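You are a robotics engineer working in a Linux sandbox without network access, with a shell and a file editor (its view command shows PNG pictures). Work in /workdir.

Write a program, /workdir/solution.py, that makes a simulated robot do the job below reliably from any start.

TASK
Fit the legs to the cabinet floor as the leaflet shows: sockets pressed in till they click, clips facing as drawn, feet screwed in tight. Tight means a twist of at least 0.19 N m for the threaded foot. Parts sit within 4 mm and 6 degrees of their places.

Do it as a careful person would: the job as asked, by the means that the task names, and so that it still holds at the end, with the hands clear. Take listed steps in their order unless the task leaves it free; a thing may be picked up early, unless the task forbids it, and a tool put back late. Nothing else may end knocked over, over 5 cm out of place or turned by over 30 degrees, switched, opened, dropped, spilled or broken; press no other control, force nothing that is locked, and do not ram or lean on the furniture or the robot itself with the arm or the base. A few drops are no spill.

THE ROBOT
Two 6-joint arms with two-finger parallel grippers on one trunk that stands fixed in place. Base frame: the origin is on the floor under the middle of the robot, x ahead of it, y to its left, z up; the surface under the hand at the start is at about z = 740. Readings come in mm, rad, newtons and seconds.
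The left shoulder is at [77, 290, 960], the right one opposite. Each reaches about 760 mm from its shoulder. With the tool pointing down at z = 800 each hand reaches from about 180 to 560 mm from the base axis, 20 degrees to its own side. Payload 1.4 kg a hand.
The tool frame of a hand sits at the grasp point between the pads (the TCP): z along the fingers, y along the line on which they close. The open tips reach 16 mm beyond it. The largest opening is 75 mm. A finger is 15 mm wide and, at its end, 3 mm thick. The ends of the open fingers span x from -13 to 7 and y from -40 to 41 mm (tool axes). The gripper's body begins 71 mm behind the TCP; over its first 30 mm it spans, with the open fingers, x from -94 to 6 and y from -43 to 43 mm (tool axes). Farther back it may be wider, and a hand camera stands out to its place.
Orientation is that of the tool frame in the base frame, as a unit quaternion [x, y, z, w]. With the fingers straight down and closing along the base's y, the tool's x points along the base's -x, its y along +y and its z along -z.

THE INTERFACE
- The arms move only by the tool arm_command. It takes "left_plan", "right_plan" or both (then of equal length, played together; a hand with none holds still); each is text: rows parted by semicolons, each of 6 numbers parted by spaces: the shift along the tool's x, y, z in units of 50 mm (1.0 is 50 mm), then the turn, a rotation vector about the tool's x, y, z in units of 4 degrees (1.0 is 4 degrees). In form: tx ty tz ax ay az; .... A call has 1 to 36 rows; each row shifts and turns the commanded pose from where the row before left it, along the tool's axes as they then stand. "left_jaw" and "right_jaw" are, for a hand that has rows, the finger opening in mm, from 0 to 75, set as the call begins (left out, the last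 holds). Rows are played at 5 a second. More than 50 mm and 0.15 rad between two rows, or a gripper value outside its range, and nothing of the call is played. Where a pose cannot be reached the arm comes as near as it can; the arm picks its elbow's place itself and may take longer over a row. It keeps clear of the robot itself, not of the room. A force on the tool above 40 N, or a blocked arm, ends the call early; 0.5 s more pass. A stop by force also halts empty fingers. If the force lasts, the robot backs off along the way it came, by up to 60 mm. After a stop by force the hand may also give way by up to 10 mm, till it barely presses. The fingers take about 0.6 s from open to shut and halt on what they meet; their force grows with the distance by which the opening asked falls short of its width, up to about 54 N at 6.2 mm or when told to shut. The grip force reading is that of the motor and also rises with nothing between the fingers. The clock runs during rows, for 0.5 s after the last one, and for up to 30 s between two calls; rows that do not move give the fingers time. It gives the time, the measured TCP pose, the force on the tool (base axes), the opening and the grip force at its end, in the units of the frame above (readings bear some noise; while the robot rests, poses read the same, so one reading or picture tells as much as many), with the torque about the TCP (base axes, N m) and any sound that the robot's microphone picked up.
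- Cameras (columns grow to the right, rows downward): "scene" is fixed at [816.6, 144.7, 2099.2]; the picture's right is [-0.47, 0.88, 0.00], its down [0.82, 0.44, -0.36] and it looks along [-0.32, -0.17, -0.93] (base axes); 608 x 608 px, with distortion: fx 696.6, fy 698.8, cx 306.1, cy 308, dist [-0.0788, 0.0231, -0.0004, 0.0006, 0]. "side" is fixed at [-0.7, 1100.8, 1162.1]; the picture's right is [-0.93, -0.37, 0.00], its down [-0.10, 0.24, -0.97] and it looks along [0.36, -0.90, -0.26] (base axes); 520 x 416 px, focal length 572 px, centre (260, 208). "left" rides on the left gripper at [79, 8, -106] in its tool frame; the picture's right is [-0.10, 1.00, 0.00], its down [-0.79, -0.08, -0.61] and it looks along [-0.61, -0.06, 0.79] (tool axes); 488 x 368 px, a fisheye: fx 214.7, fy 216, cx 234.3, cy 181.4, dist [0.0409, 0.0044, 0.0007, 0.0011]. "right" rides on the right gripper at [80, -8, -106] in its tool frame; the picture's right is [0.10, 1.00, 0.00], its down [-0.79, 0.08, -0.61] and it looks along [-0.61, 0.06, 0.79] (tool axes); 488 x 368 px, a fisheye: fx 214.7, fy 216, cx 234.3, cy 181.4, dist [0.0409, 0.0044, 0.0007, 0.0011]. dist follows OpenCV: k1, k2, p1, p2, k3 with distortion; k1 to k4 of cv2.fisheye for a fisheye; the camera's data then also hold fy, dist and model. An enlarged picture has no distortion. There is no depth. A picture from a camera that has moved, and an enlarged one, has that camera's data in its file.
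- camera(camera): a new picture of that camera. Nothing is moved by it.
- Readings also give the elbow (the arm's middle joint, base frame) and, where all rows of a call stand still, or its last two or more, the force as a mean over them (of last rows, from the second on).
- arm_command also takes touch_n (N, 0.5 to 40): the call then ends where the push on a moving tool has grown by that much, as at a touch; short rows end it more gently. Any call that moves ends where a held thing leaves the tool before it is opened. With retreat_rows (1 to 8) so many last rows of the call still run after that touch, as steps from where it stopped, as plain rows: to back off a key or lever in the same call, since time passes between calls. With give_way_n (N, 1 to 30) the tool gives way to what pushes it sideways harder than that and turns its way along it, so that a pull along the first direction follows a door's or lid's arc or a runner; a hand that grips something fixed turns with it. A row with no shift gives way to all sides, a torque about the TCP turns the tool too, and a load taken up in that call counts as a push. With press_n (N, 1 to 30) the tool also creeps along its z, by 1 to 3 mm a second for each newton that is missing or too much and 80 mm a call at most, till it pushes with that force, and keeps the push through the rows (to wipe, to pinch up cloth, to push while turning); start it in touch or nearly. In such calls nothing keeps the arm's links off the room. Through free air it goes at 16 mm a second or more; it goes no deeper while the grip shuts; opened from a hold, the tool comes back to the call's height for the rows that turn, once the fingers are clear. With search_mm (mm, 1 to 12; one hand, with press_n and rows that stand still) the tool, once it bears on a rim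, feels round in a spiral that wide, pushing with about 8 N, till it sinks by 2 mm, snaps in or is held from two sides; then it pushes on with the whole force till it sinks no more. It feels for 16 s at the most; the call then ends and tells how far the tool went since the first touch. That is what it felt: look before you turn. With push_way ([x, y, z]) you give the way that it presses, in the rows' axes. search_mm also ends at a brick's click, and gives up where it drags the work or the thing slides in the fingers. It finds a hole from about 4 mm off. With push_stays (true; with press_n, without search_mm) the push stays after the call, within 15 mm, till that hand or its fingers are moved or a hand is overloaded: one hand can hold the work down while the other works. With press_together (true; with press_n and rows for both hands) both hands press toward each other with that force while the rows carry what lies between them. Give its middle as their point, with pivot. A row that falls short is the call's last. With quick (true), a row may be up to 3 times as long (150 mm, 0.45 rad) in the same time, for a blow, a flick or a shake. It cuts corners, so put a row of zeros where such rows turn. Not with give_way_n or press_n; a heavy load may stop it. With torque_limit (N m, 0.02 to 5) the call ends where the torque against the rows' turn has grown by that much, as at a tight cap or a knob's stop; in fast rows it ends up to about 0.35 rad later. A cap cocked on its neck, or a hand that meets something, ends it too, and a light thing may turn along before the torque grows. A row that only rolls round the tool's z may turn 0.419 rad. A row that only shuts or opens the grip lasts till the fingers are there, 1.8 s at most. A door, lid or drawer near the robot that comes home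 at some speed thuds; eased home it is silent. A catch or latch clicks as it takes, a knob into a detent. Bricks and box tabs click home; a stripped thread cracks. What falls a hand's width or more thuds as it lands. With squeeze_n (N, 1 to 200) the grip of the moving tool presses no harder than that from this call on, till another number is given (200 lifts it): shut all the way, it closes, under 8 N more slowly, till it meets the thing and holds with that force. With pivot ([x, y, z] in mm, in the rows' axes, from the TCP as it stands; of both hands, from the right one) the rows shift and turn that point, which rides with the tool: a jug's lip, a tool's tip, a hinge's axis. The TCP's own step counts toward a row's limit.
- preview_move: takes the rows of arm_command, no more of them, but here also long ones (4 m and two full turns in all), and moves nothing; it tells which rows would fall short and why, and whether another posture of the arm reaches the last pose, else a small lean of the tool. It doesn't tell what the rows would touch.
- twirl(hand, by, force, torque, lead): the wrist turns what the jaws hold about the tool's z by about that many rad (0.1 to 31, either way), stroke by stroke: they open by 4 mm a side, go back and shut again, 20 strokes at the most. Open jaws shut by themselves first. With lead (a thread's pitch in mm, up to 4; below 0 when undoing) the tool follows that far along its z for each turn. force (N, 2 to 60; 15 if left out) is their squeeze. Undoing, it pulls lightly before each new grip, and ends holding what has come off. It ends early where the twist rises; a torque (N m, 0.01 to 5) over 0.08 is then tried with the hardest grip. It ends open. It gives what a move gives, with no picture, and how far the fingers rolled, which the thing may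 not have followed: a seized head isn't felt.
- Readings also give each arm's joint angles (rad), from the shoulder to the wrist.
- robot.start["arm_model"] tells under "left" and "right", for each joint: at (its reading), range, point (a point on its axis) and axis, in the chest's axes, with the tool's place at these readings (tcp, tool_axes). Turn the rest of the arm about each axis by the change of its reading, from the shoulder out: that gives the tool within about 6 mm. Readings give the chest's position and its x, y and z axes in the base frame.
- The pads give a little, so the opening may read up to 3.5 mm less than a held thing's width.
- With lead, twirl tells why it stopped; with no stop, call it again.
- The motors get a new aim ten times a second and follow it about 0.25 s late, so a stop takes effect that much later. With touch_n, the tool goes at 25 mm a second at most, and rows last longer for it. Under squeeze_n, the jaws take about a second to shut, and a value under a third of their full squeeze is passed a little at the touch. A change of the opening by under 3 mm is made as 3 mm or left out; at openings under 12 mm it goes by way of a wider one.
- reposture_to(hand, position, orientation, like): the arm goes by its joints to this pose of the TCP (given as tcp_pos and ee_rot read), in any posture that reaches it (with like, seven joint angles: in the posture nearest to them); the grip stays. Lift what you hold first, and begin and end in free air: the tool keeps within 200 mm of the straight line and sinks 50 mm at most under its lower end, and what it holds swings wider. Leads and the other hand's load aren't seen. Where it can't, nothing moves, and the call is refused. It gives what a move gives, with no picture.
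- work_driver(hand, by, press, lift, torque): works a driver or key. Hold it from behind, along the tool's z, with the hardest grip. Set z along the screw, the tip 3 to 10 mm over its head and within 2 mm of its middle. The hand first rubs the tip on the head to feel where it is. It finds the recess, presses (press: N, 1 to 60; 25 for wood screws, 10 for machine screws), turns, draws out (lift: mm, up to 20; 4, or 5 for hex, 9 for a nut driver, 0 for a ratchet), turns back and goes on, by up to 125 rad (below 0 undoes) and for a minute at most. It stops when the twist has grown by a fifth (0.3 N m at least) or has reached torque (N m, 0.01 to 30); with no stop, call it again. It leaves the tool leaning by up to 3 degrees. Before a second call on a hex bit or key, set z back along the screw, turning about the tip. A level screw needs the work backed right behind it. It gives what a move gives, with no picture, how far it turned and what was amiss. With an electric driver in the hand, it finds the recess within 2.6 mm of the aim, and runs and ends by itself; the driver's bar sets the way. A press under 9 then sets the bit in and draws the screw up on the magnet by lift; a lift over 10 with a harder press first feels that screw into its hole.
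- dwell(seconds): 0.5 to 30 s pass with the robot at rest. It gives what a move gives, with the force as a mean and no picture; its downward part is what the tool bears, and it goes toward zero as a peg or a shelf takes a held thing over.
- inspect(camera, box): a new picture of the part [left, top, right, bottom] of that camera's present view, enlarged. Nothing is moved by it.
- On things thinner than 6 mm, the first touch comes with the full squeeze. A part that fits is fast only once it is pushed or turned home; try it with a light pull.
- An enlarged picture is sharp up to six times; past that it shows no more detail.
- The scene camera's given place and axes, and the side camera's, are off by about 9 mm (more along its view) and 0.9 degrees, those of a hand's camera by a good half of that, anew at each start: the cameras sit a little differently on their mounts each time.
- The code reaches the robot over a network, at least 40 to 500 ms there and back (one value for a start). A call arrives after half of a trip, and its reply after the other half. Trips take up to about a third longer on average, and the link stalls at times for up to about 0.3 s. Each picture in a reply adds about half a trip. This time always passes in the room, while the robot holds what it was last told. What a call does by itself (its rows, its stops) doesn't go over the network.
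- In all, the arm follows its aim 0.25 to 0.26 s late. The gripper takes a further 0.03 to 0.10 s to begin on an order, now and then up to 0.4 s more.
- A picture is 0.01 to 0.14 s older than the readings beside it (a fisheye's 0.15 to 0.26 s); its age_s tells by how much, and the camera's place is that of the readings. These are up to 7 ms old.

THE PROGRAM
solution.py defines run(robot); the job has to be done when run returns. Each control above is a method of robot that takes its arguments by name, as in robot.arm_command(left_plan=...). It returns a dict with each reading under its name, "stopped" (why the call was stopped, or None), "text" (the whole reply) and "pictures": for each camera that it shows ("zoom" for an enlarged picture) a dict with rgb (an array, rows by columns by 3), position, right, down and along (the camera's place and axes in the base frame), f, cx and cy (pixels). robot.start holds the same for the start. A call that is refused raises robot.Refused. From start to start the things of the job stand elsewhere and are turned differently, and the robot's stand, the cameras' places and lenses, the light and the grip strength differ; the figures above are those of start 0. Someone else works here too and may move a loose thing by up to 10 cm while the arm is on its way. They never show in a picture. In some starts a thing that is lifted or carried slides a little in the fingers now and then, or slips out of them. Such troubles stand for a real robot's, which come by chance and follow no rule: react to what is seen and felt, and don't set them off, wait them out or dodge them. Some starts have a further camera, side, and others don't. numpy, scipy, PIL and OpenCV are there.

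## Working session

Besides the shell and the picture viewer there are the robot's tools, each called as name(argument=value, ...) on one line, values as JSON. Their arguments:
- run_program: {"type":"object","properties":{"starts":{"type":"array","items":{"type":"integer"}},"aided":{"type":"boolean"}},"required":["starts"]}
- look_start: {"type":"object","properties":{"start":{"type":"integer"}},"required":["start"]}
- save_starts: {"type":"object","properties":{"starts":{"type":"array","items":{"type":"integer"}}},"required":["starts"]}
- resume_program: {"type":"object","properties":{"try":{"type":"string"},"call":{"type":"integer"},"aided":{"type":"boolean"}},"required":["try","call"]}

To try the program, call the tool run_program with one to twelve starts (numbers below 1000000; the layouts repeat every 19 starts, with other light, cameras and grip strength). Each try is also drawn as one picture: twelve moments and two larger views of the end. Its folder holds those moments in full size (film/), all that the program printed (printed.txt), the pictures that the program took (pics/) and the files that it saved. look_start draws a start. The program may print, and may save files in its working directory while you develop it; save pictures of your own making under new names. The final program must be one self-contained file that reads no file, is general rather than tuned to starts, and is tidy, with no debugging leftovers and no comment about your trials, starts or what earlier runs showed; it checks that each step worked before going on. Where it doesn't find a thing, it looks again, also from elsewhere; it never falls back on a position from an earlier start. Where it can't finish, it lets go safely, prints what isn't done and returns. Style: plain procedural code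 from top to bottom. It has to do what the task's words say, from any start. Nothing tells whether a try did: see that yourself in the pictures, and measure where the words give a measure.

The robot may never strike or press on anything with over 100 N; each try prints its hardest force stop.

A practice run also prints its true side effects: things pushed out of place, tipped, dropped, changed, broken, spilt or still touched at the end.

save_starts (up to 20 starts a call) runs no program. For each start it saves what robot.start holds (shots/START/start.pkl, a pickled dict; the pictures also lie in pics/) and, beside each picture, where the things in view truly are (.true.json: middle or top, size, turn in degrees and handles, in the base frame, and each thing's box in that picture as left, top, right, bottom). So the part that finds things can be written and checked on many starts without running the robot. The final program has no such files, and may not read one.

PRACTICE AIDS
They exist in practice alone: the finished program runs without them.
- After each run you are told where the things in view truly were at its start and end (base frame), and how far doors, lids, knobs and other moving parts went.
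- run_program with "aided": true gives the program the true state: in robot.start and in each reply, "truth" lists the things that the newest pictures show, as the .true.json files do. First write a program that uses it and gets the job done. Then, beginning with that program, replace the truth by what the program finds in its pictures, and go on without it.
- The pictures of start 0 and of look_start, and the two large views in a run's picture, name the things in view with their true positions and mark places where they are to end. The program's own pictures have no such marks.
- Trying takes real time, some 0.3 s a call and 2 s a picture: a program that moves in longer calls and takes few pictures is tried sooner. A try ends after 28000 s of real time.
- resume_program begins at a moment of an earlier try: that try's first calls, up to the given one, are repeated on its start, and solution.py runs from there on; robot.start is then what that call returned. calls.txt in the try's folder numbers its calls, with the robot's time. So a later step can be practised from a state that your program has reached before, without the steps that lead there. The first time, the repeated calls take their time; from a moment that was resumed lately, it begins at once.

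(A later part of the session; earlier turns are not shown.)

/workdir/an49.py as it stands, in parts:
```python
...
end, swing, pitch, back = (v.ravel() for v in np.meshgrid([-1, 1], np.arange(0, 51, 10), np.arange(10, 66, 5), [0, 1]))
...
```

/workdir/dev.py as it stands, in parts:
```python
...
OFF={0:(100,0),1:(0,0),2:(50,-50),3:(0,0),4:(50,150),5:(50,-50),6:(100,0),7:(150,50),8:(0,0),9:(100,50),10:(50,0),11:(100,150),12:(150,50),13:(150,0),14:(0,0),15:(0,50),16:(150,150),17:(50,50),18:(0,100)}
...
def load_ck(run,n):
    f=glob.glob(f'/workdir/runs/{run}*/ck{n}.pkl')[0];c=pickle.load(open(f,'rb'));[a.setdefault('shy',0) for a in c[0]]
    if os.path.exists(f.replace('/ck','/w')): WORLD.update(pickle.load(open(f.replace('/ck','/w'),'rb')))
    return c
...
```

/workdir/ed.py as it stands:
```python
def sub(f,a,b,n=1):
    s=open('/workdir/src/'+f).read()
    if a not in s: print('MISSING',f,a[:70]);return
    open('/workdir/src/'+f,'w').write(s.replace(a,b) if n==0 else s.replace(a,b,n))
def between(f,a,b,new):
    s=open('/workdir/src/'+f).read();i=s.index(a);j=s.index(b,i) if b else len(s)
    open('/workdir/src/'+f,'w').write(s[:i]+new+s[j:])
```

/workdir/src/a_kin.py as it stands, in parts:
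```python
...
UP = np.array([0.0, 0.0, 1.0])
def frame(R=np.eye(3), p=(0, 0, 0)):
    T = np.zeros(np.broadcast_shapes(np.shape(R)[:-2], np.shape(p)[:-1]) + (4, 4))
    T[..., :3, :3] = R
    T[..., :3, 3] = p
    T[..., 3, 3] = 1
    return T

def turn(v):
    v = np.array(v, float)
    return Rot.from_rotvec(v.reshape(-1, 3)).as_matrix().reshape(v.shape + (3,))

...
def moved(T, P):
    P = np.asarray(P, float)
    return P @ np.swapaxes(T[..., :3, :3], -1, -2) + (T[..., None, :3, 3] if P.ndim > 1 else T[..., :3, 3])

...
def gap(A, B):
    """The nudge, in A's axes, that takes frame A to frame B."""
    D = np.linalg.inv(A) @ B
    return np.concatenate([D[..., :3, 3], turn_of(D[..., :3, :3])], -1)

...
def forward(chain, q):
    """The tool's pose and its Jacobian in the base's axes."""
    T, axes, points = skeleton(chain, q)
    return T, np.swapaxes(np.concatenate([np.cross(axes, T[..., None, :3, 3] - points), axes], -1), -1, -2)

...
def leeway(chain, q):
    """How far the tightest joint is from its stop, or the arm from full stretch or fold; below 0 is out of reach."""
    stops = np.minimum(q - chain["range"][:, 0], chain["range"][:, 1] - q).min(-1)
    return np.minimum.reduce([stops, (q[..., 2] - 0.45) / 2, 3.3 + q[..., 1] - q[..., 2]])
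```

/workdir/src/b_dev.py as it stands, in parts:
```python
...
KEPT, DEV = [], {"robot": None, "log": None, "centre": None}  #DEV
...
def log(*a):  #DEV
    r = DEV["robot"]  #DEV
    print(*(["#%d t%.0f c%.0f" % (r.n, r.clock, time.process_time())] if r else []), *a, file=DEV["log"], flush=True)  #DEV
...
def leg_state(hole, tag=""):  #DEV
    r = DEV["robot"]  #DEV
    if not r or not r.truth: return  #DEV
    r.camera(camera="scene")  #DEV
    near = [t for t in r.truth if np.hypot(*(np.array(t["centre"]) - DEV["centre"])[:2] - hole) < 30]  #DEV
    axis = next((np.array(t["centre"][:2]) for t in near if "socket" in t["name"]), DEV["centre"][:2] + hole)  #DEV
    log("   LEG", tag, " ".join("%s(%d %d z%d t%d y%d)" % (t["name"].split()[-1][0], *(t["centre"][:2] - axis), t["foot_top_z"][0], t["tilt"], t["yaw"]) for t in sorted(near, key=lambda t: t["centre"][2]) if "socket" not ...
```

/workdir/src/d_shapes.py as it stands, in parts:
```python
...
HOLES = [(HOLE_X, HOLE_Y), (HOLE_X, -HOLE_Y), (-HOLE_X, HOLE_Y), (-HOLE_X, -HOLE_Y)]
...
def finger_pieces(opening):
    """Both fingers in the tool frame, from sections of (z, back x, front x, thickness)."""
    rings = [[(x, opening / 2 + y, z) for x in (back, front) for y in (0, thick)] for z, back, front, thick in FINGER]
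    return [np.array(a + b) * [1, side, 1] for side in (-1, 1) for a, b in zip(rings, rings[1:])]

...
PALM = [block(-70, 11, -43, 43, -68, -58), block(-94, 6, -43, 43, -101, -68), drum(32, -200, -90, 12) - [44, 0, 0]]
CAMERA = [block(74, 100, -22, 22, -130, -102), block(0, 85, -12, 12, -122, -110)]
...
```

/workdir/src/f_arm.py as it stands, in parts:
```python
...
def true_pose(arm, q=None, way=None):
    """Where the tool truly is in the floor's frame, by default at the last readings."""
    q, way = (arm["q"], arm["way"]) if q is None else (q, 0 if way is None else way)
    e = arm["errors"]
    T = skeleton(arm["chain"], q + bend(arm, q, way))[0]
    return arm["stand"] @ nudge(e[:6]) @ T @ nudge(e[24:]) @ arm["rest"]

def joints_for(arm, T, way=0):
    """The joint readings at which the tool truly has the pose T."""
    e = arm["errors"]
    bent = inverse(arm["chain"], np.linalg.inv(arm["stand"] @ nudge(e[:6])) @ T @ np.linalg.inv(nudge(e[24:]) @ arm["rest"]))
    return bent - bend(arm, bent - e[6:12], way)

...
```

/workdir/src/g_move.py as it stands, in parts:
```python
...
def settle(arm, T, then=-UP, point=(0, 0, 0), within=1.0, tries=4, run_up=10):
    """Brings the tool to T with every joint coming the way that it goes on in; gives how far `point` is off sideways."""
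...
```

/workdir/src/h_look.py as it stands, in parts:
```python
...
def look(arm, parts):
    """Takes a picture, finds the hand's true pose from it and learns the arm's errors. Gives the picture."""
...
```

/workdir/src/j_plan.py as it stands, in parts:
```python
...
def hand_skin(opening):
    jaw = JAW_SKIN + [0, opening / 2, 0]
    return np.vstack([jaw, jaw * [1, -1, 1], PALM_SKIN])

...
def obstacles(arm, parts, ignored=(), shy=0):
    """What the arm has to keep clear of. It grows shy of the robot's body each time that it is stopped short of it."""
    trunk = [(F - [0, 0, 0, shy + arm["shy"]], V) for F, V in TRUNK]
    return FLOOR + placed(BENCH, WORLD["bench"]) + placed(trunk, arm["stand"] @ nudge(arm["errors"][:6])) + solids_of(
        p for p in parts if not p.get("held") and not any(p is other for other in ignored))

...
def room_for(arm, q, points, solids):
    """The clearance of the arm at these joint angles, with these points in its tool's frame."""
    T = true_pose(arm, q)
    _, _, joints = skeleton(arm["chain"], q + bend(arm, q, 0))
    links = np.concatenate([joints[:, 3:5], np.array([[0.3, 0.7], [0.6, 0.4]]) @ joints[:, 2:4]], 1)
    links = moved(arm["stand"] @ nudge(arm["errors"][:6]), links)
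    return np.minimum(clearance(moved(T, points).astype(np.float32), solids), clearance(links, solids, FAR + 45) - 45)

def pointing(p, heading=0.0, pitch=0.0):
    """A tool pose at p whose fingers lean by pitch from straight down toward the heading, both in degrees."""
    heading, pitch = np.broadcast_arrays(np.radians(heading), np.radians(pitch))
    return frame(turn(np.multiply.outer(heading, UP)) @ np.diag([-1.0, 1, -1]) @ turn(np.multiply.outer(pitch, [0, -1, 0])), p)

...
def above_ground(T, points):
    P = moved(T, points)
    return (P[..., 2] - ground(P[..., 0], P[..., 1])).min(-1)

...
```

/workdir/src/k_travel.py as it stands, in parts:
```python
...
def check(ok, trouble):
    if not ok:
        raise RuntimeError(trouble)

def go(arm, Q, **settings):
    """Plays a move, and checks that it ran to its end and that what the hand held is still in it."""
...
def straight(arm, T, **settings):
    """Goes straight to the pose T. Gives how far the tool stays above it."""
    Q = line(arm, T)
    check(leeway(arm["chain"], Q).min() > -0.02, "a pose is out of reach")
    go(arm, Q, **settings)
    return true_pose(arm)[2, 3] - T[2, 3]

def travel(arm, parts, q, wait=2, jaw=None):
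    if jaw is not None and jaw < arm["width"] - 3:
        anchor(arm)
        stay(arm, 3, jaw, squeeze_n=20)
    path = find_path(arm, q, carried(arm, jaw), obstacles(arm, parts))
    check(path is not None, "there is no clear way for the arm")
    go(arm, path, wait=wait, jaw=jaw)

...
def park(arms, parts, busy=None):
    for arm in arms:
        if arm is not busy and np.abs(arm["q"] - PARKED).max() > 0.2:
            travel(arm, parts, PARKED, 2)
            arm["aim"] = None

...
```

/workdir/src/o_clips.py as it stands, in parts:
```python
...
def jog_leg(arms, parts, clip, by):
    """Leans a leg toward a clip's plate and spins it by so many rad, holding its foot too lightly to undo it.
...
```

resume_program(try="041_start49", call=885, aided=true)

```text
start 49: the program ran to its end; ended at 3327 s after 798 calls; force stops 0; side effects: none; picture: runs/048_start49/film.png
truly, at the start (base frame, mm): leg tube middle [390.0, 419.0, 804.0], turned -97.0 degrees; leg tube middle [478.0, -217.0, 804.0], turned -90.0 degrees; leg tube middle [479.0, 307.0, 804.0], turned 141.0 degrees; leg tube middle [544.0, -217.0, 804.0], turned -90.0 degrees; kickboard clip middle [331.0, 466.0, 759.0], turned 173.0 degrees; kickboard clip middle [302.0, -315.0, 759.0], turned -92.0 degrees; kickboard clip middle [485.0, 470.0, 759.0], turned 70.0 degrees; kickboard clip middle [367.0, -311.0, 759.0], turned -7.0 degrees; leg socket middle [315.0, 317.0, 772.0], turned -90.0 degrees; threaded foot middle [560.0, 472.0, 774.0], turned 86.0 degrees; leg socket middle [315.0, -227.0, 772.0], turned -90.0 degrees; threaded foot middle [472.0, -300.0, 774.0], turned -90.0 degrees; leg socket middle [400.0, 317.0, 772.0], turned -90.0 degrees; threaded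 foot middle [555.0, 390.0, 774.0], turned -90.0 degrees; leg socket middle [400.0, -227.0, 772.0], turned -90.0 degrees; threaded foot middle [555.0, -300.0, 774.0], turned -90.0 degrees
truly, at the end (base frame, mm): leg tube middle [521.0, 204.0, 826.0], turned -16.0 degrees; leg tube middle [521.0, -116.0, 826.0], turned 51.0 degrees; leg tube middle [351.0, 205.0, 827.0], turned -146.0 degrees; leg tube middle [351.0, -116.0, 826.0], turned 140.0 degrees; kickboard clip middle [521.0, 216.0, 807.0], turned -179.0 degrees; kickboard clip middle [339.0, 205.0, 821.0], turned -91.0 degrees; kickboard clip middle [352.0, 218.0, 807.0], turned 175.0 degrees; kickboard clip middle [339.0, -116.0, 807.0], turned -89.0 degrees; leg socket middle [521.0, 204.0, 779.0], turned 172.0 degrees; threaded foot middle [351.0, 205.0, 871.0], turned 133.0 degrees; leg socket middle [521.0, -116.0, 779.0], turned 16.0 degrees; threaded foot middle [521.0, -116.0, 871.0], turned 51.0 degrees; leg socket middle [351.0, 204.0, 780.0], turned -175.0 degrees; threaded foot middle [521.0, 204.0, 871.0], turned 13.0 degrees; leg socket middle [351.0, -116.0, 779.0], turned -160.0 degrees; threaded foot middle [351.0, -116.0, 871.0], turned 154.0 degrees
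Setback: there is no clear way for the arm
Setback: a clip doesn't stay as drawn
```

```bash
cd /workdir; python3 rb.py 048 | cut -c1-170
```

```text
runs/048_start49/log.txt 
#896 -1-1 L rF n10 d2.2 |f0,-5[-1.5 -1.5 0.7] r10/t3/-86 |f0,-1[-1.1 1.7 -1.9] r12/t0/+2 => r12/t0/+1 ; t0 y-89 ; t14 y100
#933 +1+1 L lC n9 d2.2 |f-1,0[0.7 0.1 0.9] r13/t9/-80 |f0,-2[-0.1 -0.2 -0.2] r11/t1/-25 => r12/t0/-24 ; t13 y156
#956 +1+1 L lF n4 d2.8 |f-1,-1[-2. 1.2 -0.6] r12/t0/-24 |f-1,0[-1.1 0.2 -0.2] r11/t0/-13 => r11/t0/-13 ; t0 y167
#976 +1+1 L lF n3 d3.4 |f0,-1[-1.7 -1.6 -0.7] r11/t0/-13 |f0,-1[-1.5 -1. -1.2] r11/t0/-9 => r12/t0/-7 ; t0 y173
#995 +1+1 L lF n2 d2.2 |f0,-1[-1.2 -0.6 -0.4] r12/t0/-8 |f0,-1[-1. -0.3 0.9] r12/t0/-7 => r12/t0/-7 ; t0 y173
#1014 +1+1 L lF n2 d2.8 |f0,-1[-1.2 -0.4 -0. ] r11/t0/-7 |f0,-1[-1.5 -1.4 -0.3] r11/t0/-7 => r12/t0/-7 ; t0 y173
#1036 +1+1 L lF n2 d3.4 |f0,-1[-1.5 -0.2 -1.9] r11/t0/-7 |f0,-1[-1.8 -1.6 -1.1] r11/t0/-7 => r11/t0/-7 ; t0 y173
#1054 +1+1 L lF n2 d2.2 |f0,-1[-1.2 -1.7 -0.4] r11/t1/-9 |f0,-1[-1.6 -0.1 -1.2] r11/t0/+1 => r11/t0/+1 ; t0 y-179 ; t0 y169 t16 y-119
#1082 -1+1 U lC n4 d2.2
#1083 t2131 c42 SETBACK there is no clear way for the arm ; t0 y169 t16 y-119
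#1097 -1+1 U lC n4 d2.8 |f2,1[-1.1 -0.1 -0. ] r12/t3/-28 |f5,2[-2.7 0.9 -0.8] r11/t0/+2 => r13/t0/-10 r14/t15/-1 ; t0 y170 t14 y-94
#1120 -1+1 L lF n2 d2.2 |f0,0[-1.2 -0.8 -0. ] r12/t0/-11 |f-1,-1[-2. -3. -0.1] r11/t0/-9 => r12/t0/-9 r14/t14/+3 ; t0 y171 t14 y-87
#1141 -1+1 L lF n2 d2.8 |f0,-1[-1.6 -2. -0.7] r11/t1/-10 |f-1,-3[-2.6 -3.3 -0.9] r11/t2/-9 => r12/t0/-8 r14/t14/+3 ; t0 y172 t14 y-87
#1163 -1+1 L lF n2 d3.4 |f0,0[-1.5 -0.4 -1.5] r11/t0/-9 |f0,0[-1.1 -2. -1.2] r12/t0/-5 => r12/t0/-5 r14/t14/+6 ; t0 y175 t14 y-84
#1184 -1+1 L lF n2 d2.2 |f0,0[-1.3 0.3 -1.1] r12/t0/-5 |f0,0[-1.2 -0.8 -1. ] r12/t0/-4 => r12/t0/-4 r14/t14/+7 ; t0 y176 t14 y-83 JOG-5>-81
#1217 -1+1 U lC n1 d1.7 |f1,0[-0.4 -0.1 -0.4] r11/t5/+9 => r13/t0/-1 r14/t14/+10 ; t0 y179 t15 y-79 JOG-12>-83
#1248 -1+1 U lC n1 d0.7 |f1,0[-0.1 -0. -0.3] r11/t3/+6 => r13/t0/-2 r13/t12/+7 ; t0 y178 t13 y-82 JOG-11>-85
#1279 -1+1 U lC n1 d2.3 |f2,-1[-0.8 0.1 0.2] r11/t6/+3 => r13/t0/-2 r14/t11/+4 ; t0 y178 t11 y-86 JOG-8>-85
#1309 -1+1 U lC n1 d-0.3 |f0,0[-0.4 -0.6 -0.2] r12/t5/+3 => r13/t0/-3 r13/t11/+3 ; t0 y177 t14 y-85 JOG-9>-87
#1339 -1+1 U rC n1 d1.0 |f1,0[-1.5 -0.3 0.4] r12/t1/+5 => r13/t0/-3 r13/t13/+5 ; t0 y177 t13 y-85 JOG-9>-84
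#1375 -1+1 U rC n1 d0.3 |f0,0[-0.9 0. 0.2] r14/t15/+6 => r13/t0/-4 r14/t15/+6 ; t0 y176 t15 y-84 JOG-10>-86
#1411 -1+1 U rC n1 d1.7 |f0,1[-1.1 -0.3 -1.1] r13/t5/+4 => r14/t0/-5 r14/t14/+4 ; t0 y175 t14 y-86
#1435 -1+1 L lF n2 d2.8 |f0,0[-1.4 0.1 -0.4] r12/t0/-6 |f0,0[-1.1 -0.2 -0.7] r12/t0/-4 => r12/t0/-4 r14/t14/+7 ; t0 y176 t14 y-83 JOG-11>-82
#1467 -1+1 U rC n1 d0.7 |f0,1[-0.4 -0.5 0.8] r13/t10/+8 => r13/t0/-1 r14/t15/+8 ; t0 y179 t15 y-82 JOG-13>-86
#1505 -1+1 U rC n1 d2.3 |f0,1[-1.2 0.3 -1. ] r13/t7/+7 => r13/t0/-2 r14/t14/+7 ; t0 y178 t14 y-83 JOG-11>-89
#1540 -1+1 U rC n1 d-0.3 |f0,1[0.3 -0.8 0.8] r13/t10/+2 => r14/t0/-2 r14/t14/+3
#1554 t3075 c103 SETBACK a clip doesn't stay as drawn ; t0 y178 t14 y-87 JOG-8>-87
#1581 -1+1 U rC n1 d1.0 |f1,1[-1.3 -0.1 1.7] r11/t1/+4 => r13/t0/-4 r13/t12/+4 ; t0 y176 t12 y-86 JOG-9>-90
#1621 -1+1 U rC n1 d0.3 |f0,1[-0.4 -0.4 1.8] r12/t4/+2 => r13/t0/-4 r14/t13/+2 ; t0 y176 t13 y-88 JOG-6>-92
#1657 -1+1 U rC n1 d1.7 |f1,1[-1.9 -0.8 0.5] r12/t2/-1 => r14/t0/-5 r12/t0/-1 ; t0 y175 t0 y-91
#1680 t3325 c117 TRIAL END
```

```bash
cd /workdir; cp src/o_clips.py o_clips_048.py
grep -A3 -B8 "SETBACK there" runs/048_start49/log.txt | cut -c1-200
python3 - <<'E'
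from ed import *
f='o_clips.py'
between(f,'def face_rubs','def jog_leg','''def list_sweeps():
    """The tool's poses in a clip's frame in which the shut fingertips just touch the right end of its plate, and their costs."""
    side, lean, spin = (v.ravel() for v in np.meshgrid(np.radians(np.arange(-135, 16, 15)), np.arange(10, 61, 5), np.arange(0, 360, 15)))
    tools = frame(turn(np.radians(lean)[:, None] * np.column_stack([-np.sin(side), np.cos(side), 0 * side]))) @ pointing([0, 0, 0], spin)
    fingers = np.vstack(finger_pieces(0)[::2])
    corners = fingers[fingers[:, 2] > 0]
    tips = moved(tools, np.linspace(corners[:, None], corners, 7).reshape(-1, 3))
    reach = tips[..., 1].max(1)
    leading = np.where(tips[..., 1:2] > reach[:, None, None] - 0.8, tips, np.nan)
    low, high = np.nanmin(leading, 1), np.nanmax(leading, 1)
    tools[:, :3, 3] = [33.7, -21.7, 8] - np.column_stack([(low + high)[:, 0] / 2, reach, (low + high)[:, 2] / 2])
    good = (moved(tools, fingers)[..., 1].max(1) < -20) & ((high - low)[:, 0] > 3.5)
    return tools[good], ((lean / 30) ** 2 + 12 / ((high - low)[:, 0] + 1))[good]

SWEEPS, SWEEP_COSTS = list_sweeps()

def plan_sweep(arms, parts, clip, aim):
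    """The arm, its pose at the end of a clip's plate and the turns through which to push it, as far toward the aim as it can."""
    yaw = clip["lie"][5]
    way = np.copysign(1, aim - yaw)
    mirror = np.diag([1, way, 1, 1])
    tools = mirror @ SWEEPS @ mirror
    poses = clip["goal"] @ frame(turn(np.outer(np.linspace(yaw, aim, int(abs(aim - yaw) / 0.17) + 2), UP)))
    best = (np.inf,)
    for arm in arms:
        solids = obstacles(arm, parts, [clip], 6)
        cost, alive = SWEEP_COSTS.copy(), np.arange(len(tools))
        for hand, tool in clip.get("sweeps", ()):
            cost += 0.4 * (hand == arm["hand"]) * (np.abs(tools - tool)[:, :3, :3].max((1, 2)) < 0.4)
        spare, room = np.full((2, len(tools)), np.inf)
        for i, pose in enumerate(poses):
            T = pose @ frame(p=[(0, 0, 2), (0, -7 * way, -7), (3, -7 * way, 18)]) @ tools[alive, None]
            Q = joints_for(arm, T)
            spare[alive] = np.minimum(spare[alive], leeway(arm["chain"], Q).min(1)) * (above_ground(T[:, 1], np.vstack(PALM + CAMERA)) > 5)
            Q, alive = Q[spare[alive] > 0.04], alive[spare[alive] > 0.04]
            for k in range(3):
                if len(alive):
                    room[alive] = np.minimum(room[alive], room_for(arm, Q[:, k], hand_skin(0), solids))
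                    Q, alive = Q[room[alive] > 3], alive[room[alive] > 3]
            if not len(alive):
                break
            total = cost[alive] + 300 / (room[alive] ** 2 + 5) + 0.25 / spare[alive] + (i < len(poses) - 1) * (12 + 4 * (len(poses) - i))
            if total.min() < best[0] and (i > 1 or i == len(poses) - 1):
                best = (total.min(), arm, tools[alive[total.argmin()]], poses[:i + 1])
    log("  plan %.1f" % best[0])  #DEV
    return best[1:]

def creep(arm, Q, step):
    """Moves slowly through Q, and then leads on those joints that friction has kept short of its end."""
    go(arm, Q, step=step, wait=2)
    for _ in range(2):
        short = np.maximum((Q[-1] - arm["q"]) * arm["way"], 0) * arm["way"]
        if np.linalg.norm(forward(arm["chain"], arm["q"])[1][:3] @ short) < 1.2:
            break
        go(arm, [arm["goal"] + 0.7 * short], step=step, wait=2)
    log("  creep", ((Q[-1] - arm["q"]) * arm["way"] * 1e3).round(), DEV["where"]())  #DEV

def sweep(arms, parts, clip, arm, tool, poses):
    """Turns a clip by the end of its plate. On the last stretch the fingertips rise, and their friction lifts the plate level."""
    way = -np.sign(tool[1, 3])
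    at = lambda pose, out, on, up: pose @ frame(p=[out, way * on, up]) @ tool
    drop = 1 + 22 * np.clip(clip["lie"][4], 0, 0.26)
    run, inward, top = DEV.get("run", 7), DEV.get("inward", 0), DEV.get("top", 2)
    log("RUB", clip["hole"], clip["goal"][2, 3], arm["hand"], len(poses), "x", tool[:3, 0], "z", tool[:3, 2], "y %.0f" % tool[1, 3], "depth %s,%s,%s drop %.1f" % (run, inward, top, drop))  #DEV
    tip = moved(np.linalg.inv(tool), [33.7, -21.7 * way, 8])  #DEV
    DEV["where"] = lambda: (moved(np.linalg.inv(DEV["pose"]) @ true_pose(arm), tip) - moved(tool, tip)).round(1)  #DEV
    DEV["pose"] = poses[0]  #DEV
    park(arms, parts, arm)
    clip.setdefault("sweeps", []).append((arm["hand"], tool))
    travel(arm, parts, joints_for(arm, at(poses[0], 3, -7, 18)), 2, 0)
    straight(arm, at(poses[0], 0, -7, -drop), step=12, wait=2)
    look(arm, parts)
    settle(arm, at(poses[0], 0, -4, -drop), way * poses[0][:3, 1], within=1.3, tries=3, run_up=4)
    log("  settled", DEV["where"]())  #DEV
    left = 34 * np.linalg.norm(gap(poses, poses[-1])[:, 3:], axis=1)
    if left[0] > run + 2:
        go(arm, joints_for(arm, at(poses[left > run + 2], 0, 0, -drop), arm["way"]), step=5)
    DEV["pose"] = poses[-1]  #DEV
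    creep(arm, joints_for(arm, np.array([at(poses[-1], inward, -min(run, left[0] + 1), -drop), at(poses[-1], -1, 0, top)]), arm["way"]), 2)
    leg_state(clip["hole"], "drawn")  #DEV
    straight(arm, at(poses[-1], -1, -4, top), step=1.5)
    straight(arm, at(poses[-1], 3, -7, 18), step=12)
    leg_state(clip["hole"], "left")  #DEV
    clip.update(T=poses[-1], lie=gap(clip["goal"], poses[-1]))

''')
between(f,'''        if near and clip is not lower:''','''    check(False, "a clip doesn't stay''','''        stuck = clip["lie"][4] > 0.07 and abs(clip["lie"][5]) < 0.11
        if clip is not lower and near and not stuck:
            jog_leg(arms, parts, clip, 0)
        plan = plan_sweep(arms, parts, clip, -0.2 if stuck else 0)
        if plan:
            sweep(arms, parts, clip, *plan)
        else:
            jog_leg(arms, parts, upper, -upper["lie"][5])
''')
E
cat > an39.py <<'E'
from dev import *
import sys,dev
dev.log=lambda *a:out.append(a[0][7:])
for s,n in ((47,857),(53,1004),(58,905),(60,1098),(65,794),(69,1128),(73,1072)):
    arms,parts=load_ck('041_start%d'%s,n)[:2]
    out=[]
    for clip in sorted([p for p in parts if p['kind']=='clip'],key=lambda p:(p['hole'],p['goal'][2,3])):
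        for yaw in(0.2,-0.2,-0.7,-1.6):
            if clip['hole']==HOLES[2] and yaw<-1: continue
            clip['lie']=np.array([0,0,0,0,0.24,yaw]);t=time.time()
            p=plan_sweep(arms,parts,clip,0)
            out[-1]+='%s%d'%(p[0]['hand'][0],len(p[2])) if p else '-'
        out.append('|')
    print(s,OFF[s%19],' '.join(out),'%.1fs'%(time.time()-t),flush=True)
print(len(SWEEPS))
E
timeout 500 python3 an39.py
```

```text
#1078 t2116 c22   socket [ 0.2  -0.24  0.22] 106 106
#1078 t2116 c23   CLIP 1078 (-1.0 -0.3 0.3 | -0.7 15.3 -28.9) 114 136 [-99. 133. 143.]
#1080 t2123 c23   look 94/94 (-0.1 -1.0 0.3 | -0.0 -0.0 -0.2) (0.1 -0.5 0.1 | 0.1 -0.0 -0.1)
#1081 t2123 c23   socket [-0.04 -0.21  0.17] 94 94
#1081 t2123 c23   CLIP 1081 (-0.2 -0.5 0.1 | 1.4 0.8 -10.2) 146 165 [ 28. -81. 152.]
#1082 t2123 c23    LEG seen c(2 13 z800 t0 y169) c(-13 8 z809 t16 y-119) t(0 1 z774 t0 y-29) f(0 1 z849 t0 y-110)
#1082 t2123 c25   plan 6.2
#1082 t2123 c25 RUB (-85.0, 160.0) 814.0 left 4 x [ 0.13 -0.75  0.64] z [ 0.11 -0.63 -0.77] y 23 depth 2.2 drop 5.9
#1083 t2131 c42 SETBACK there is no clear way for the arm 
#1087 t2156 c42 CHECKPOINT 1087 done 22
#1088 t2156 c42   floor (0.3 -0.4 0.0 | 0.0 0.0 0.0) 239 239 [0.08 0.09]
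#1089 t2156 c42   floor (0.3 -0.4 0.0 | 0.0 0.0 0.0) 239 239 [0.08 0.09]
47 (100, 50) 4.0r3 4.0r3 4.3r6 6.4r11 | 21.0l3 3.2l3 4.0l6 | 3.8r3 11.7l3 18.2l6 | 5.1l3 inf- inf- 48.2r5 | 0.1s
53 (0, 50) 5.2r3 5.0l3 5.6r6 11.9r11 | inf- 3.2l3 4.1l6 | 3.8r3 11.9l3 18.7l6 | 4.8l3 3.0l3 6.4l6 40.0r7 | 0.2s
58 (0, 0) 4.1r3 4.2r3 4.5r6 16.4r11 | inf- 4.7l3 6.5l6 | 3.8r3 13.4l3 18.6l6 | 5.4l3 3.6l3 8.9l6 40.0r7 | 0.3s
60 (0, 0) 4.8r3 5.0r3 5.2r6 14.3r11 | inf- 4.6l3 6.5l6 | 3.8r3 13.4l3 21.4l6 | 5.4l3 3.5l3 9.2l6 37.9r8 | 0.2s
65 (0, 0) 5.6r3 5.3l3 5.6r6 12.9r11 | inf- 4.6l3 6.5l6 | 4.2r3 12.7l3 18.5l6 | 5.1r3 3.7l3 37.2r3 36.1r8 | 0.2s
69 (150, 50) 3.9r3 4.1r3 4.6r6 10.7l11 | 9.7l3 3.2l3 4.3l6 | 3.9r3 11.5l3 11.8l6 | 5.1l3 inf- inf- 56.9r3 | 0.1s
73 (150, 150) 4.2r3 4.4l3 4.9l6 7.1l11 | 10.7l3 3.1l3 4.1l6 | 4.1l3 10.9l3 12.3l6 | 3.1l3 inf- inf- inf- | 0.0s
477
```

```bash
cd /workdir; ls; cat dev.json; cat exp.py; wc -l src/*.py
```

```text
an1.py
an10.py
an11.py
an12.py
an13.py
an14.py
an15.py
an16.py
an17.py
an18.py
an19.py
an2.py
an20.py
an21.py
an22.py
an23.py
an24.py
an25.py
an26.py
an27.py
an28.py
an29.py
an3.py
an30.py
an31.py
an32.py
an33.py
an34.py
an35.py
an36.py
an37.py
an38.py
an39.py
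an4.py
an40.py
an41.py
an42.py
an43.py
an44.py
an45.py
an46.py
an47.py
an48.py
an49.py
an5.py
an50.py
an6.py
an7.py
an8.py
an9.py
build.py
cal.pkl
cl.py
ct.py
cu.py
dev.json
dev.py
ed.py
exp.py
exp_common.py
exp_rub044.py
fl.py
kv.py
lg.sh
mont.py
o_clips_048.py
o_clips_face047.py
old_locate.py
pics
rb.py
runs
seg.sh
shots
so.py
solution.py
src
src_old_ctx10
src_old_ctx11
src_old_ctx2
src_old_ctx3
src_old_ctx4
src_old_ctx5
src_old_ctx6
src_old_ctx7
src_old_ctx8
src_old_ctx9
start0
sv.py
t1.py
t2.py
t3.py
t4.py
t5.py
t6.py
t7.py
tight.py
tr.py
v
x1.py
x10.py
x11.py
x12.py
x2.py
x3.py
x4.py
x5.py
x6.py
x7.py
x8.py
x9.py
xcommon.py
xl.sh
{"until":99,"tmax":4200,"vary":0,"resume":"/workdir/runs/041_start49/ck885.pkl","start":49}
real_work=work
def work(arms,parts):
    for trial in range(6):
        DEV['corner']=10*(trial%2==0)
        real_work(arms,parts)
        log('TRIAL END');[leg_state(h,'final') for h in (HOLES[0],HOLES[2],HOLES[3])]
        if DEV['robot'].n>1550: break
        for h in (HOLES[2],HOLES[3])[:1+trial%2]:
            cl=[p for p in parts if p['kind']=='clip' and p['hole']==h]
            jog_leg(arms,parts,max(cl,key=lambda p:p['goal'][2,3]),-0.25-0.1*trial)
            for p in cl:
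                for key in('set','rubs','tries','rounds','aim'): p.pop(key,0)
   102 src/a_kin.py
    56 src/b_cam.py
    32 src/b_dev.py
   131 src/c_fit.py
   108 src/d_shapes.py
    49 src/e_locate.py
    83 src/f_arm.py
    94 src/g_move.py
    69 src/h_look.py
   199 src/i_find.py
   204 src/j_plan.py
    57 src/k_travel.py
   109 src/l_survey.py
   213 src/m_handle.py
    99 src/n_screw.py
   212 src/o_clips.py
   106 src/y_run.py
    50 src/z_dev.py
  1973 total
```

```bash
cd /workdir; cat src/o_clips.py
```

```text
# A clip's plate all but outweighs its ring, so it tips over the rim that it rests on unless it lies well inward.
RIM = 20.3

def look_at(arm, parts, point, way):
    """A picture that shows a point clear of the fingers and of other legs, from low down on about this side of it."""
    swing, slope, far, heading, pitch = (v.ravel() for v in np.meshgrid(
        np.radians(np.arange(-45, 46, 15)), [0.6, 0.9, 1.3], [170, 220], np.arange(-180, 180, 20), [-20, 0, 20, 40]))
    poses = pointing([0, 0, 0], heading, pitch)
    eye = point + far[:, None] * unit(UP + slope[:, None] * (turn(np.multiply.outer(swing, UP)) @ way))
    poses[:, :3, 3] = eye - moved(poses, arm["mount"][:3, 3])
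    sight = unit(moved(np.linalg.inv(poses @ arm["mount"]), point))
    hand = unit(moved(np.linalg.inv(arm["mount"]), np.vstack(jaw_pieces(75))))
    good = np.flatnonzero((sight[:, 2] > 0.8) & (np.abs(sight[:, 1]) < 0.5) & ((sight @ hand.T).max(1) < 0.965))
    Q = joints_for(arm, poses[good])
    cost = (3 * np.abs(swing) + far / 100 - 2 * slope)[good] + 0.5 * np.linalg.norm(Q - arm["q"], axis=1)
    reached = leeway(arm["chain"], Q) > 0.08
    check(reached.any(), "a pose is out of reach")
    Q = Q[reached][np.argsort(cost[reached])[:400]]
    travel(arm, parts, Q[np.minimum(room_for(arm, Q, hand_skin(75), obstacles(arm, parts)), 18).argmax()], 3, 75)
    return look(arm, parts)

def clip_pose(goal, x):
    """A clip's pose on its leg, from its shift outward, aside and up, its roll and tip over the rim, and its turn."""
    return goal @ frame(turn(x[5] * UP)) @ frame(turn([x[3], x[4], 0]), [RIM, x[1], x[2]]) @ frame(p=[x[0] - RIM, 0, 0])

def place_by_socket(zoom, socket):
    """Corrects the place of an enlarged picture by the outline of a seated socket in it."""
    orange = cv2.dilate((tints(zoom)[..., 1] > 0).astype(np.uint8), np.ones((13, 13)))
    tube = paint(zoom, [drum(17, HEIGHT["socket"] - 5, 125), drum(29, 120, 134)], socket["T"], 3)
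    x, matched, seen, _ = fit_edges([dict(zoom, hidden=zoom["hidden"] | orange | tube)], lambda eye: outline(SHAPES["socket"][1:], eye, DARK, 1.0),
                                    lambda x: frame(p=x) @ socket["T"], [1.5] * 3, sharpened(zoom), None, 0.5)
    log("  socket", x, matched, seen)  #DEV
    if matched > 0.7 * seen + 10:
        zoom["T"] = frame(p=-x) @ zoom["T"]

def measure_clip(arm, parts, clip):
    """Finds how a clip lies on its leg, from beside its plate."""
    goal, hole = clip["goal"], clip["hole"]
    socket = next(p for p in parts if p["kind"] == "socket" and p.get("hole") == hole)
    leg = [drum(16.5, goal[2, 3] + HEIGHT["clip"], MOUTH["clip"]) + [*hole, 0]]
    over = [p for p in parts if p["kind"] in ("clip", "foot") and p.get("hole") and p["T"][2, 3] > goal[2, 3] + 10]
    edges, doubt = part_edges("clip", 1.0), [3, 2, 0.6, 0.03, 0.5, 3]
    turns = np.radians(np.arange(-180, 180, 6))
    for swing in (0, 0, 0.7, -0.7, 2, -2):
        side = unit(clip["T"][:3, 1] * [1, 1, 0])
        side = turn(swing * UP) @ side * np.copysign(1, -side[:2] @ hole)
        view = look_at(arm, parts, moved(clip["T"], [15, 0, 7]), side)
        zoom = close_up(arm, view, np.vstack([moved(goal, drum(42, 0, 14)), *hulls([socket])]))
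        place_by_socket(zoom, socket)
        view, zoom = (dict(v, hidden=v["hidden"] | paint(v, leg, grow=2)) for v in hiding([view, zoom], over))
        cover = np.array([colour_at(view, "clip", goal @ frame(turn(a * UP))).sum() for a in turns])
        peaks = np.flatnonzero((cover >= np.roll(cover, 1)) & (cover > np.roll(cover, -1)))
        fits = []
        for a in (clip.get("lie", np.zeros(6))[5], *turns[peaks[np.argsort(-cover[peaks])[:3]]]):
            for out, tip in ((-1, 0), (0, 0.24)):
                x = fit_edges([view], edges, lambda x: clip_pose(goal, x), doubt, (6, 4, 3, 2), [out, 0, 0, 0, tip, a], 0.5)[0]
                fits.append(fit_edges([zoom], edges, lambda x: clip_pose(goal, x), doubt, sharpened(zoom)[1:], x, 0.7))
        x, matched, seen, _ = max(fits, key=lambda fit: fit[1] ** 1.5 / (fit[2] + 20))
        x[5] = (x[5] + np.pi) % (2 * np.pi) - np.pi
        log("  CLIP", zoom["n"], show(x), matched, seen, moved(np.linalg.inv(clip_pose(goal, x)), view["T"][:3, 3]).round())  #DEV
        fit_edges([zoom], edges, lambda x: clip_pose(goal, x), doubt, (2,), x, 0.7); KEPT[-1]["fit"] = zoom.get("fit")  #DEV
        if matched > 0.35 * seen + 10 and np.abs(x[:3]).max() < 6:
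            clip.update(lie=x, T=clip_pose(goal, x))
            if matched > 0.5 * seen + 15 and abs(side @ clip["T"][:3, 0]) < 0.75:
                return
    check(False, "a clip isn't seen on its leg")

def sits_well(lie, degrees):
    return np.hypot(max(lie[4], 0), lie[5]) < np.radians(degrees) and abs(lie[3]) < 0.07 and np.linalg.norm(lie[:2]) < 3.2

def list_sweeps():
    """The tool's poses in a clip's frame in which the shut fingertips just touch the right end of its plate, and their costs."""
    side, lean, spin = (v.ravel() for v in np.meshgrid(np.radians(np.arange(-135, 16, 15)), np.arange(10, 61, 5), np.arange(0, 360, 15)))
    tools = frame(turn(np.radians(lean)[:, None] * np.column_stack([-np.sin(side), np.cos(side), 0 * side]))) @ pointing([0, 0, 0], spin)
    fingers = np.vstack(finger_pieces(0)[::2])
    corners = fingers[fingers[:, 2] > 0]
    tips = moved(tools, np.linspace(corners[:, None], corners, 7).reshape(-1, 3))
    reach = tips[..., 1].max(1)
    leading = np.where(tips[..., 1:2] > reach[:, None, None] - 0.8, tips, np.nan)
    low, high = np.nanmin(leading, 1), np.nanmax(leading, 1)
    tools[:, :3, 3] = [33.7, -21.7, 8] - np.column_stack([(low + high)[:, 0] / 2, reach, (low + high)[:, 2] / 2])
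    good = (moved(tools, fingers)[..., 1].max(1) < -20) & ((high - low)[:, 0] > 3.5)
    return tools[good], ((lean / 30) ** 2 + 12 / ((high - low)[:, 0] + 1))[good]

SWEEPS, SWEEP_COSTS = list_sweeps()

def plan_sweep(arms, parts, clip, aim):
    """The arm, its pose at the end of a clip's plate and the turns through which to push it, as far toward the aim as it can."""
    yaw = clip["lie"][5]
    way = np.copysign(1, aim - yaw)
    mirror = np.diag([1, way, 1, 1])
    tools = mirror @ SWEEPS @ mirror
    poses = clip["goal"] @ frame(turn(np.outer(np.linspace(yaw, aim, int(abs(aim - yaw) / 0.17) + 2), UP)))
    best = (np.inf,)
    for arm in arms:
        solids = obstacles(arm, parts, [clip], 6)
        cost, alive = SWEEP_COSTS.copy(), np.arange(len(tools))
        for hand, tool in clip.get("sweeps", ()):
            cost += 0.4 * (hand == arm["hand"]) * (np.abs(tools - tool)[:, :3, :3].max((1, 2)) < 0.4)
        spare, room = np.full((2, len(tools)), np.inf)
        for i, pose in enumerate(poses):
            T = pose @ frame(p=[(0, 0, 2), (0, -7 * way, -7), (3, -7 * way, 18)]) @ tools[alive, None]
            Q = joints_for(arm, T)
            spare[alive] = np.minimum(spare[alive], leeway(arm["chain"], Q).min(1)) * (above_ground(T[:, 1], np.vstack(PALM + CAMERA)) > 5)
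            Q, alive = Q[spare[alive] > 0.04], alive[spare[alive] > 0.04]
            for k in range(3):
                if len(alive):
                    room[alive] = np.minimum(room[alive], room_for(arm, Q[:, k], hand_skin(0), solids))
                    Q, alive = Q[room[alive] > 3], alive[room[alive] > 3]
            if not len(alive):
                break
            total = cost[alive] + 300 / (room[alive] ** 2 + 5) + 0.25 / spare[alive] + (i < len(poses) - 1) * (12 + 4 * (len(poses) - i))
            if total.min() < best[0] and (i > 1 or i == len(poses) - 1):
                best = (total.min(), arm, tools[alive[total.argmin()]], poses[:i + 1])
    log("  plan %.1f" % best[0])  #DEV
    return best[1:]

def creep(arm, Q, step):
    """Moves slowly through Q, and then leads on those joints that friction has kept short of its end."""
    go(arm, Q, step=step, wait=2)
    for _ in range(2):
        short = np.maximum((Q[-1] - arm["q"]) * arm["way"], 0) * arm["way"]
        if np.linalg.norm(forward(arm["chain"], arm["q"])[1][:3] @ short) < 1.2:
            break
        go(arm, [arm["goal"] + 0.7 * short], step=step, wait=2)
    log("  creep", ((Q[-1] - arm["q"]) * arm["way"] * 1e3).round(), DEV["where"]())  #DEV

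def sweep(arms, parts, clip, arm, tool, poses):
    """Turns a clip by the end of its plate. On the last stretch the fingertips rise, and their friction lifts the plate level."""
    way = -np.sign(tool[1, 3])
    at = lambda pose, out, on, up: pose @ frame(p=[out, way * on, up]) @ tool
    drop = 1 + 22 * np.clip(clip["lie"][4], 0, 0.26)
    run, inward, top = DEV.get("run", 7), DEV.get("inward", 0), DEV.get("top", 2)
    log("RUB", clip["hole"], clip["goal"][2, 3], arm["hand"], len(poses), "x", tool[:3, 0], "z", tool[:3, 2], "y %.0f" % tool[1, 3], "depth %s,%s,%s drop %.1f" % (run, inward, top, drop))  #DEV
    tip = moved(np.linalg.inv(tool), [33.7, -21.7 * way, 8])  #DEV
    DEV["where"] = lambda: (moved(np.linalg.inv(DEV["pose"]) @ true_pose(arm), tip) - moved(tool, tip)).round(1)  #DEV
    DEV["pose"] = poses[0]  #DEV
    park(arms, parts, arm)
    clip.setdefault("sweeps", []).append((arm["hand"], tool))
    travel(arm, parts, joints_for(arm, at(poses[0], 3, -7, 18)), 2, 0)
    straight(arm, at(poses[0], 0, -7, -drop), step=12, wait=2)
    look(arm, parts)
    settle(arm, at(poses[0], 0, -4, -drop), way * poses[0][:3, 1], within=1.3, tries=3, run_up=4)
    log("  settled", DEV["where"]())  #DEV
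    left = 34 * np.linalg.norm(gap(poses, poses[-1])[:, 3:], axis=1)
    if left[0] > run + 2:
        go(arm, joints_for(arm, at(poses[left > run + 2], 0, 0, -drop), arm["way"]), step=5)
    DEV["pose"] = poses[-1]  #DEV
    creep(arm, joints_for(arm, np.array([at(poses[-1], inward, -min(run, left[0] + 1), -drop), at(poses[-1], -1, 0, top)]), arm["way"]), 2)
    leg_state(clip["hole"], "drawn")  #DEV
    straight(arm, at(poses[-1], -1, -4, top), step=1.5)
    straight(arm, at(poses[-1], 3, -7, 18), step=12)
    leg_state(clip["hole"], "left")  #DEV
    clip.update(T=poses[-1], lie=gap(clip["goal"], poses[-1]))

def jog_leg(arms, parts, clip, by):
    """Leans a leg toward a clip's plate and spins it by so many rad, holding its foot too lightly to undo it.

    The clip tips, jams and goes along. The ring of a clip under it is left as far toward that plate as it goes.
    """
    hole, way = clip["hole"], unit(clip["T"][:3, 0] * [1, 1, 0])
    arm, poses = plan_strokes(arms, parts, hole)
    steps = min(int(abs(by) / np.radians(10)) + 1, len(poses) - 1)
    by = np.sign(by) * min(abs(by), np.radians(10) * steps)
    poses = poses[steps:] if by > 0 else poses[:-steps]
    pose = poses[np.abs(poses[:, :3, 1] @ way).argmax()]
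    poses = frame(turn(np.outer(np.linspace(0, by, steps + 1), UP)) @ pose[:3, :3], pose[:3, 3])
    log("JOG", hole, arm["hand"], "%.0f" % np.degrees(by))  #DEV
    come_to_foot(arms, arm, parts, pose)
    stay(arm, 1, 0, squeeze_n=4)
    stay(arm, 2)
    go(arm, joints_for(arm, leaning(hole, way, 5) @ poses[[0, *range(steps + 1)]]), step=8)
    leg_state(hole, "rocked")  #DEV
    go(arm, [joints_for(arm, leaning(hole, way, 1.5) @ poses[-1])], step=4, wait=2)
    stay(arm, 2, 75)
    straight(arm, raised(true_pose(arm), 40), step=20)
    leg_state(hole, "righted")  #DEV
    clip["lie"][4:] = 0.26, clip["lie"][5] + by
    clip["T"] = clip_pose(clip["goal"], clip["lie"])

def set_clips(arms, parts, hole):
    """Brings a leg's clips, which screwing drags round and tips, level and to face as drawn."""
    clips = sorted((p for p in parts if p["kind"] == "clip" and p.get("hole") == hole), key=lambda p: p["goal"][2, 3])
    lower, upper = clips[0], clips[-1]
    arm = arms[int(hole[1] < 0)]
    for clip in clips:
        clip["rounds"] = clip.get("rounds", 0) + 1
    for _ in range(8 * len(clips)):
        park(arms, parts, arm)
        follow_floor(arms, parts)
        for clip in clips[::-1]:
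            measure_clip(arm, parts, clip)
        leg_state(hole, "seen")  #DEV
        upper["tries"] = upper.get("tries", 0) + 1
        degrees = min(4.2 + 0.2 * upper["tries"] / len(clips), 5.2)
        if all(sits_well(clip["lie"], degrees) for clip in clips):
            for clip in clips:
                clip["set"] = True
            return
        # The upper clip's weight levels the lower one, and turning the lower one upsets the upper, unless that is far round.
        near = abs(upper["lie"][5]) < 0.35
        clip = lower if near and (abs(lower["lie"][5]) > np.radians(degrees - 0.8) or sits_well(upper["lie"], degrees)) else upper
        stuck = clip["lie"][4] > 0.07 and abs(clip["lie"][5]) < 0.11
        if clip is not lower and near and not stuck:
            jog_leg(arms, parts, clip, 0)
        plan = plan_sweep(arms, parts, clip, -0.2 if stuck else 0)
        if plan:
            sweep(arms, parts, clip, *plan)
        else:
            jog_leg(arms, parts, upper, -upper["lie"][5])
    check(False, "a clip doesn't stay as drawn")
```

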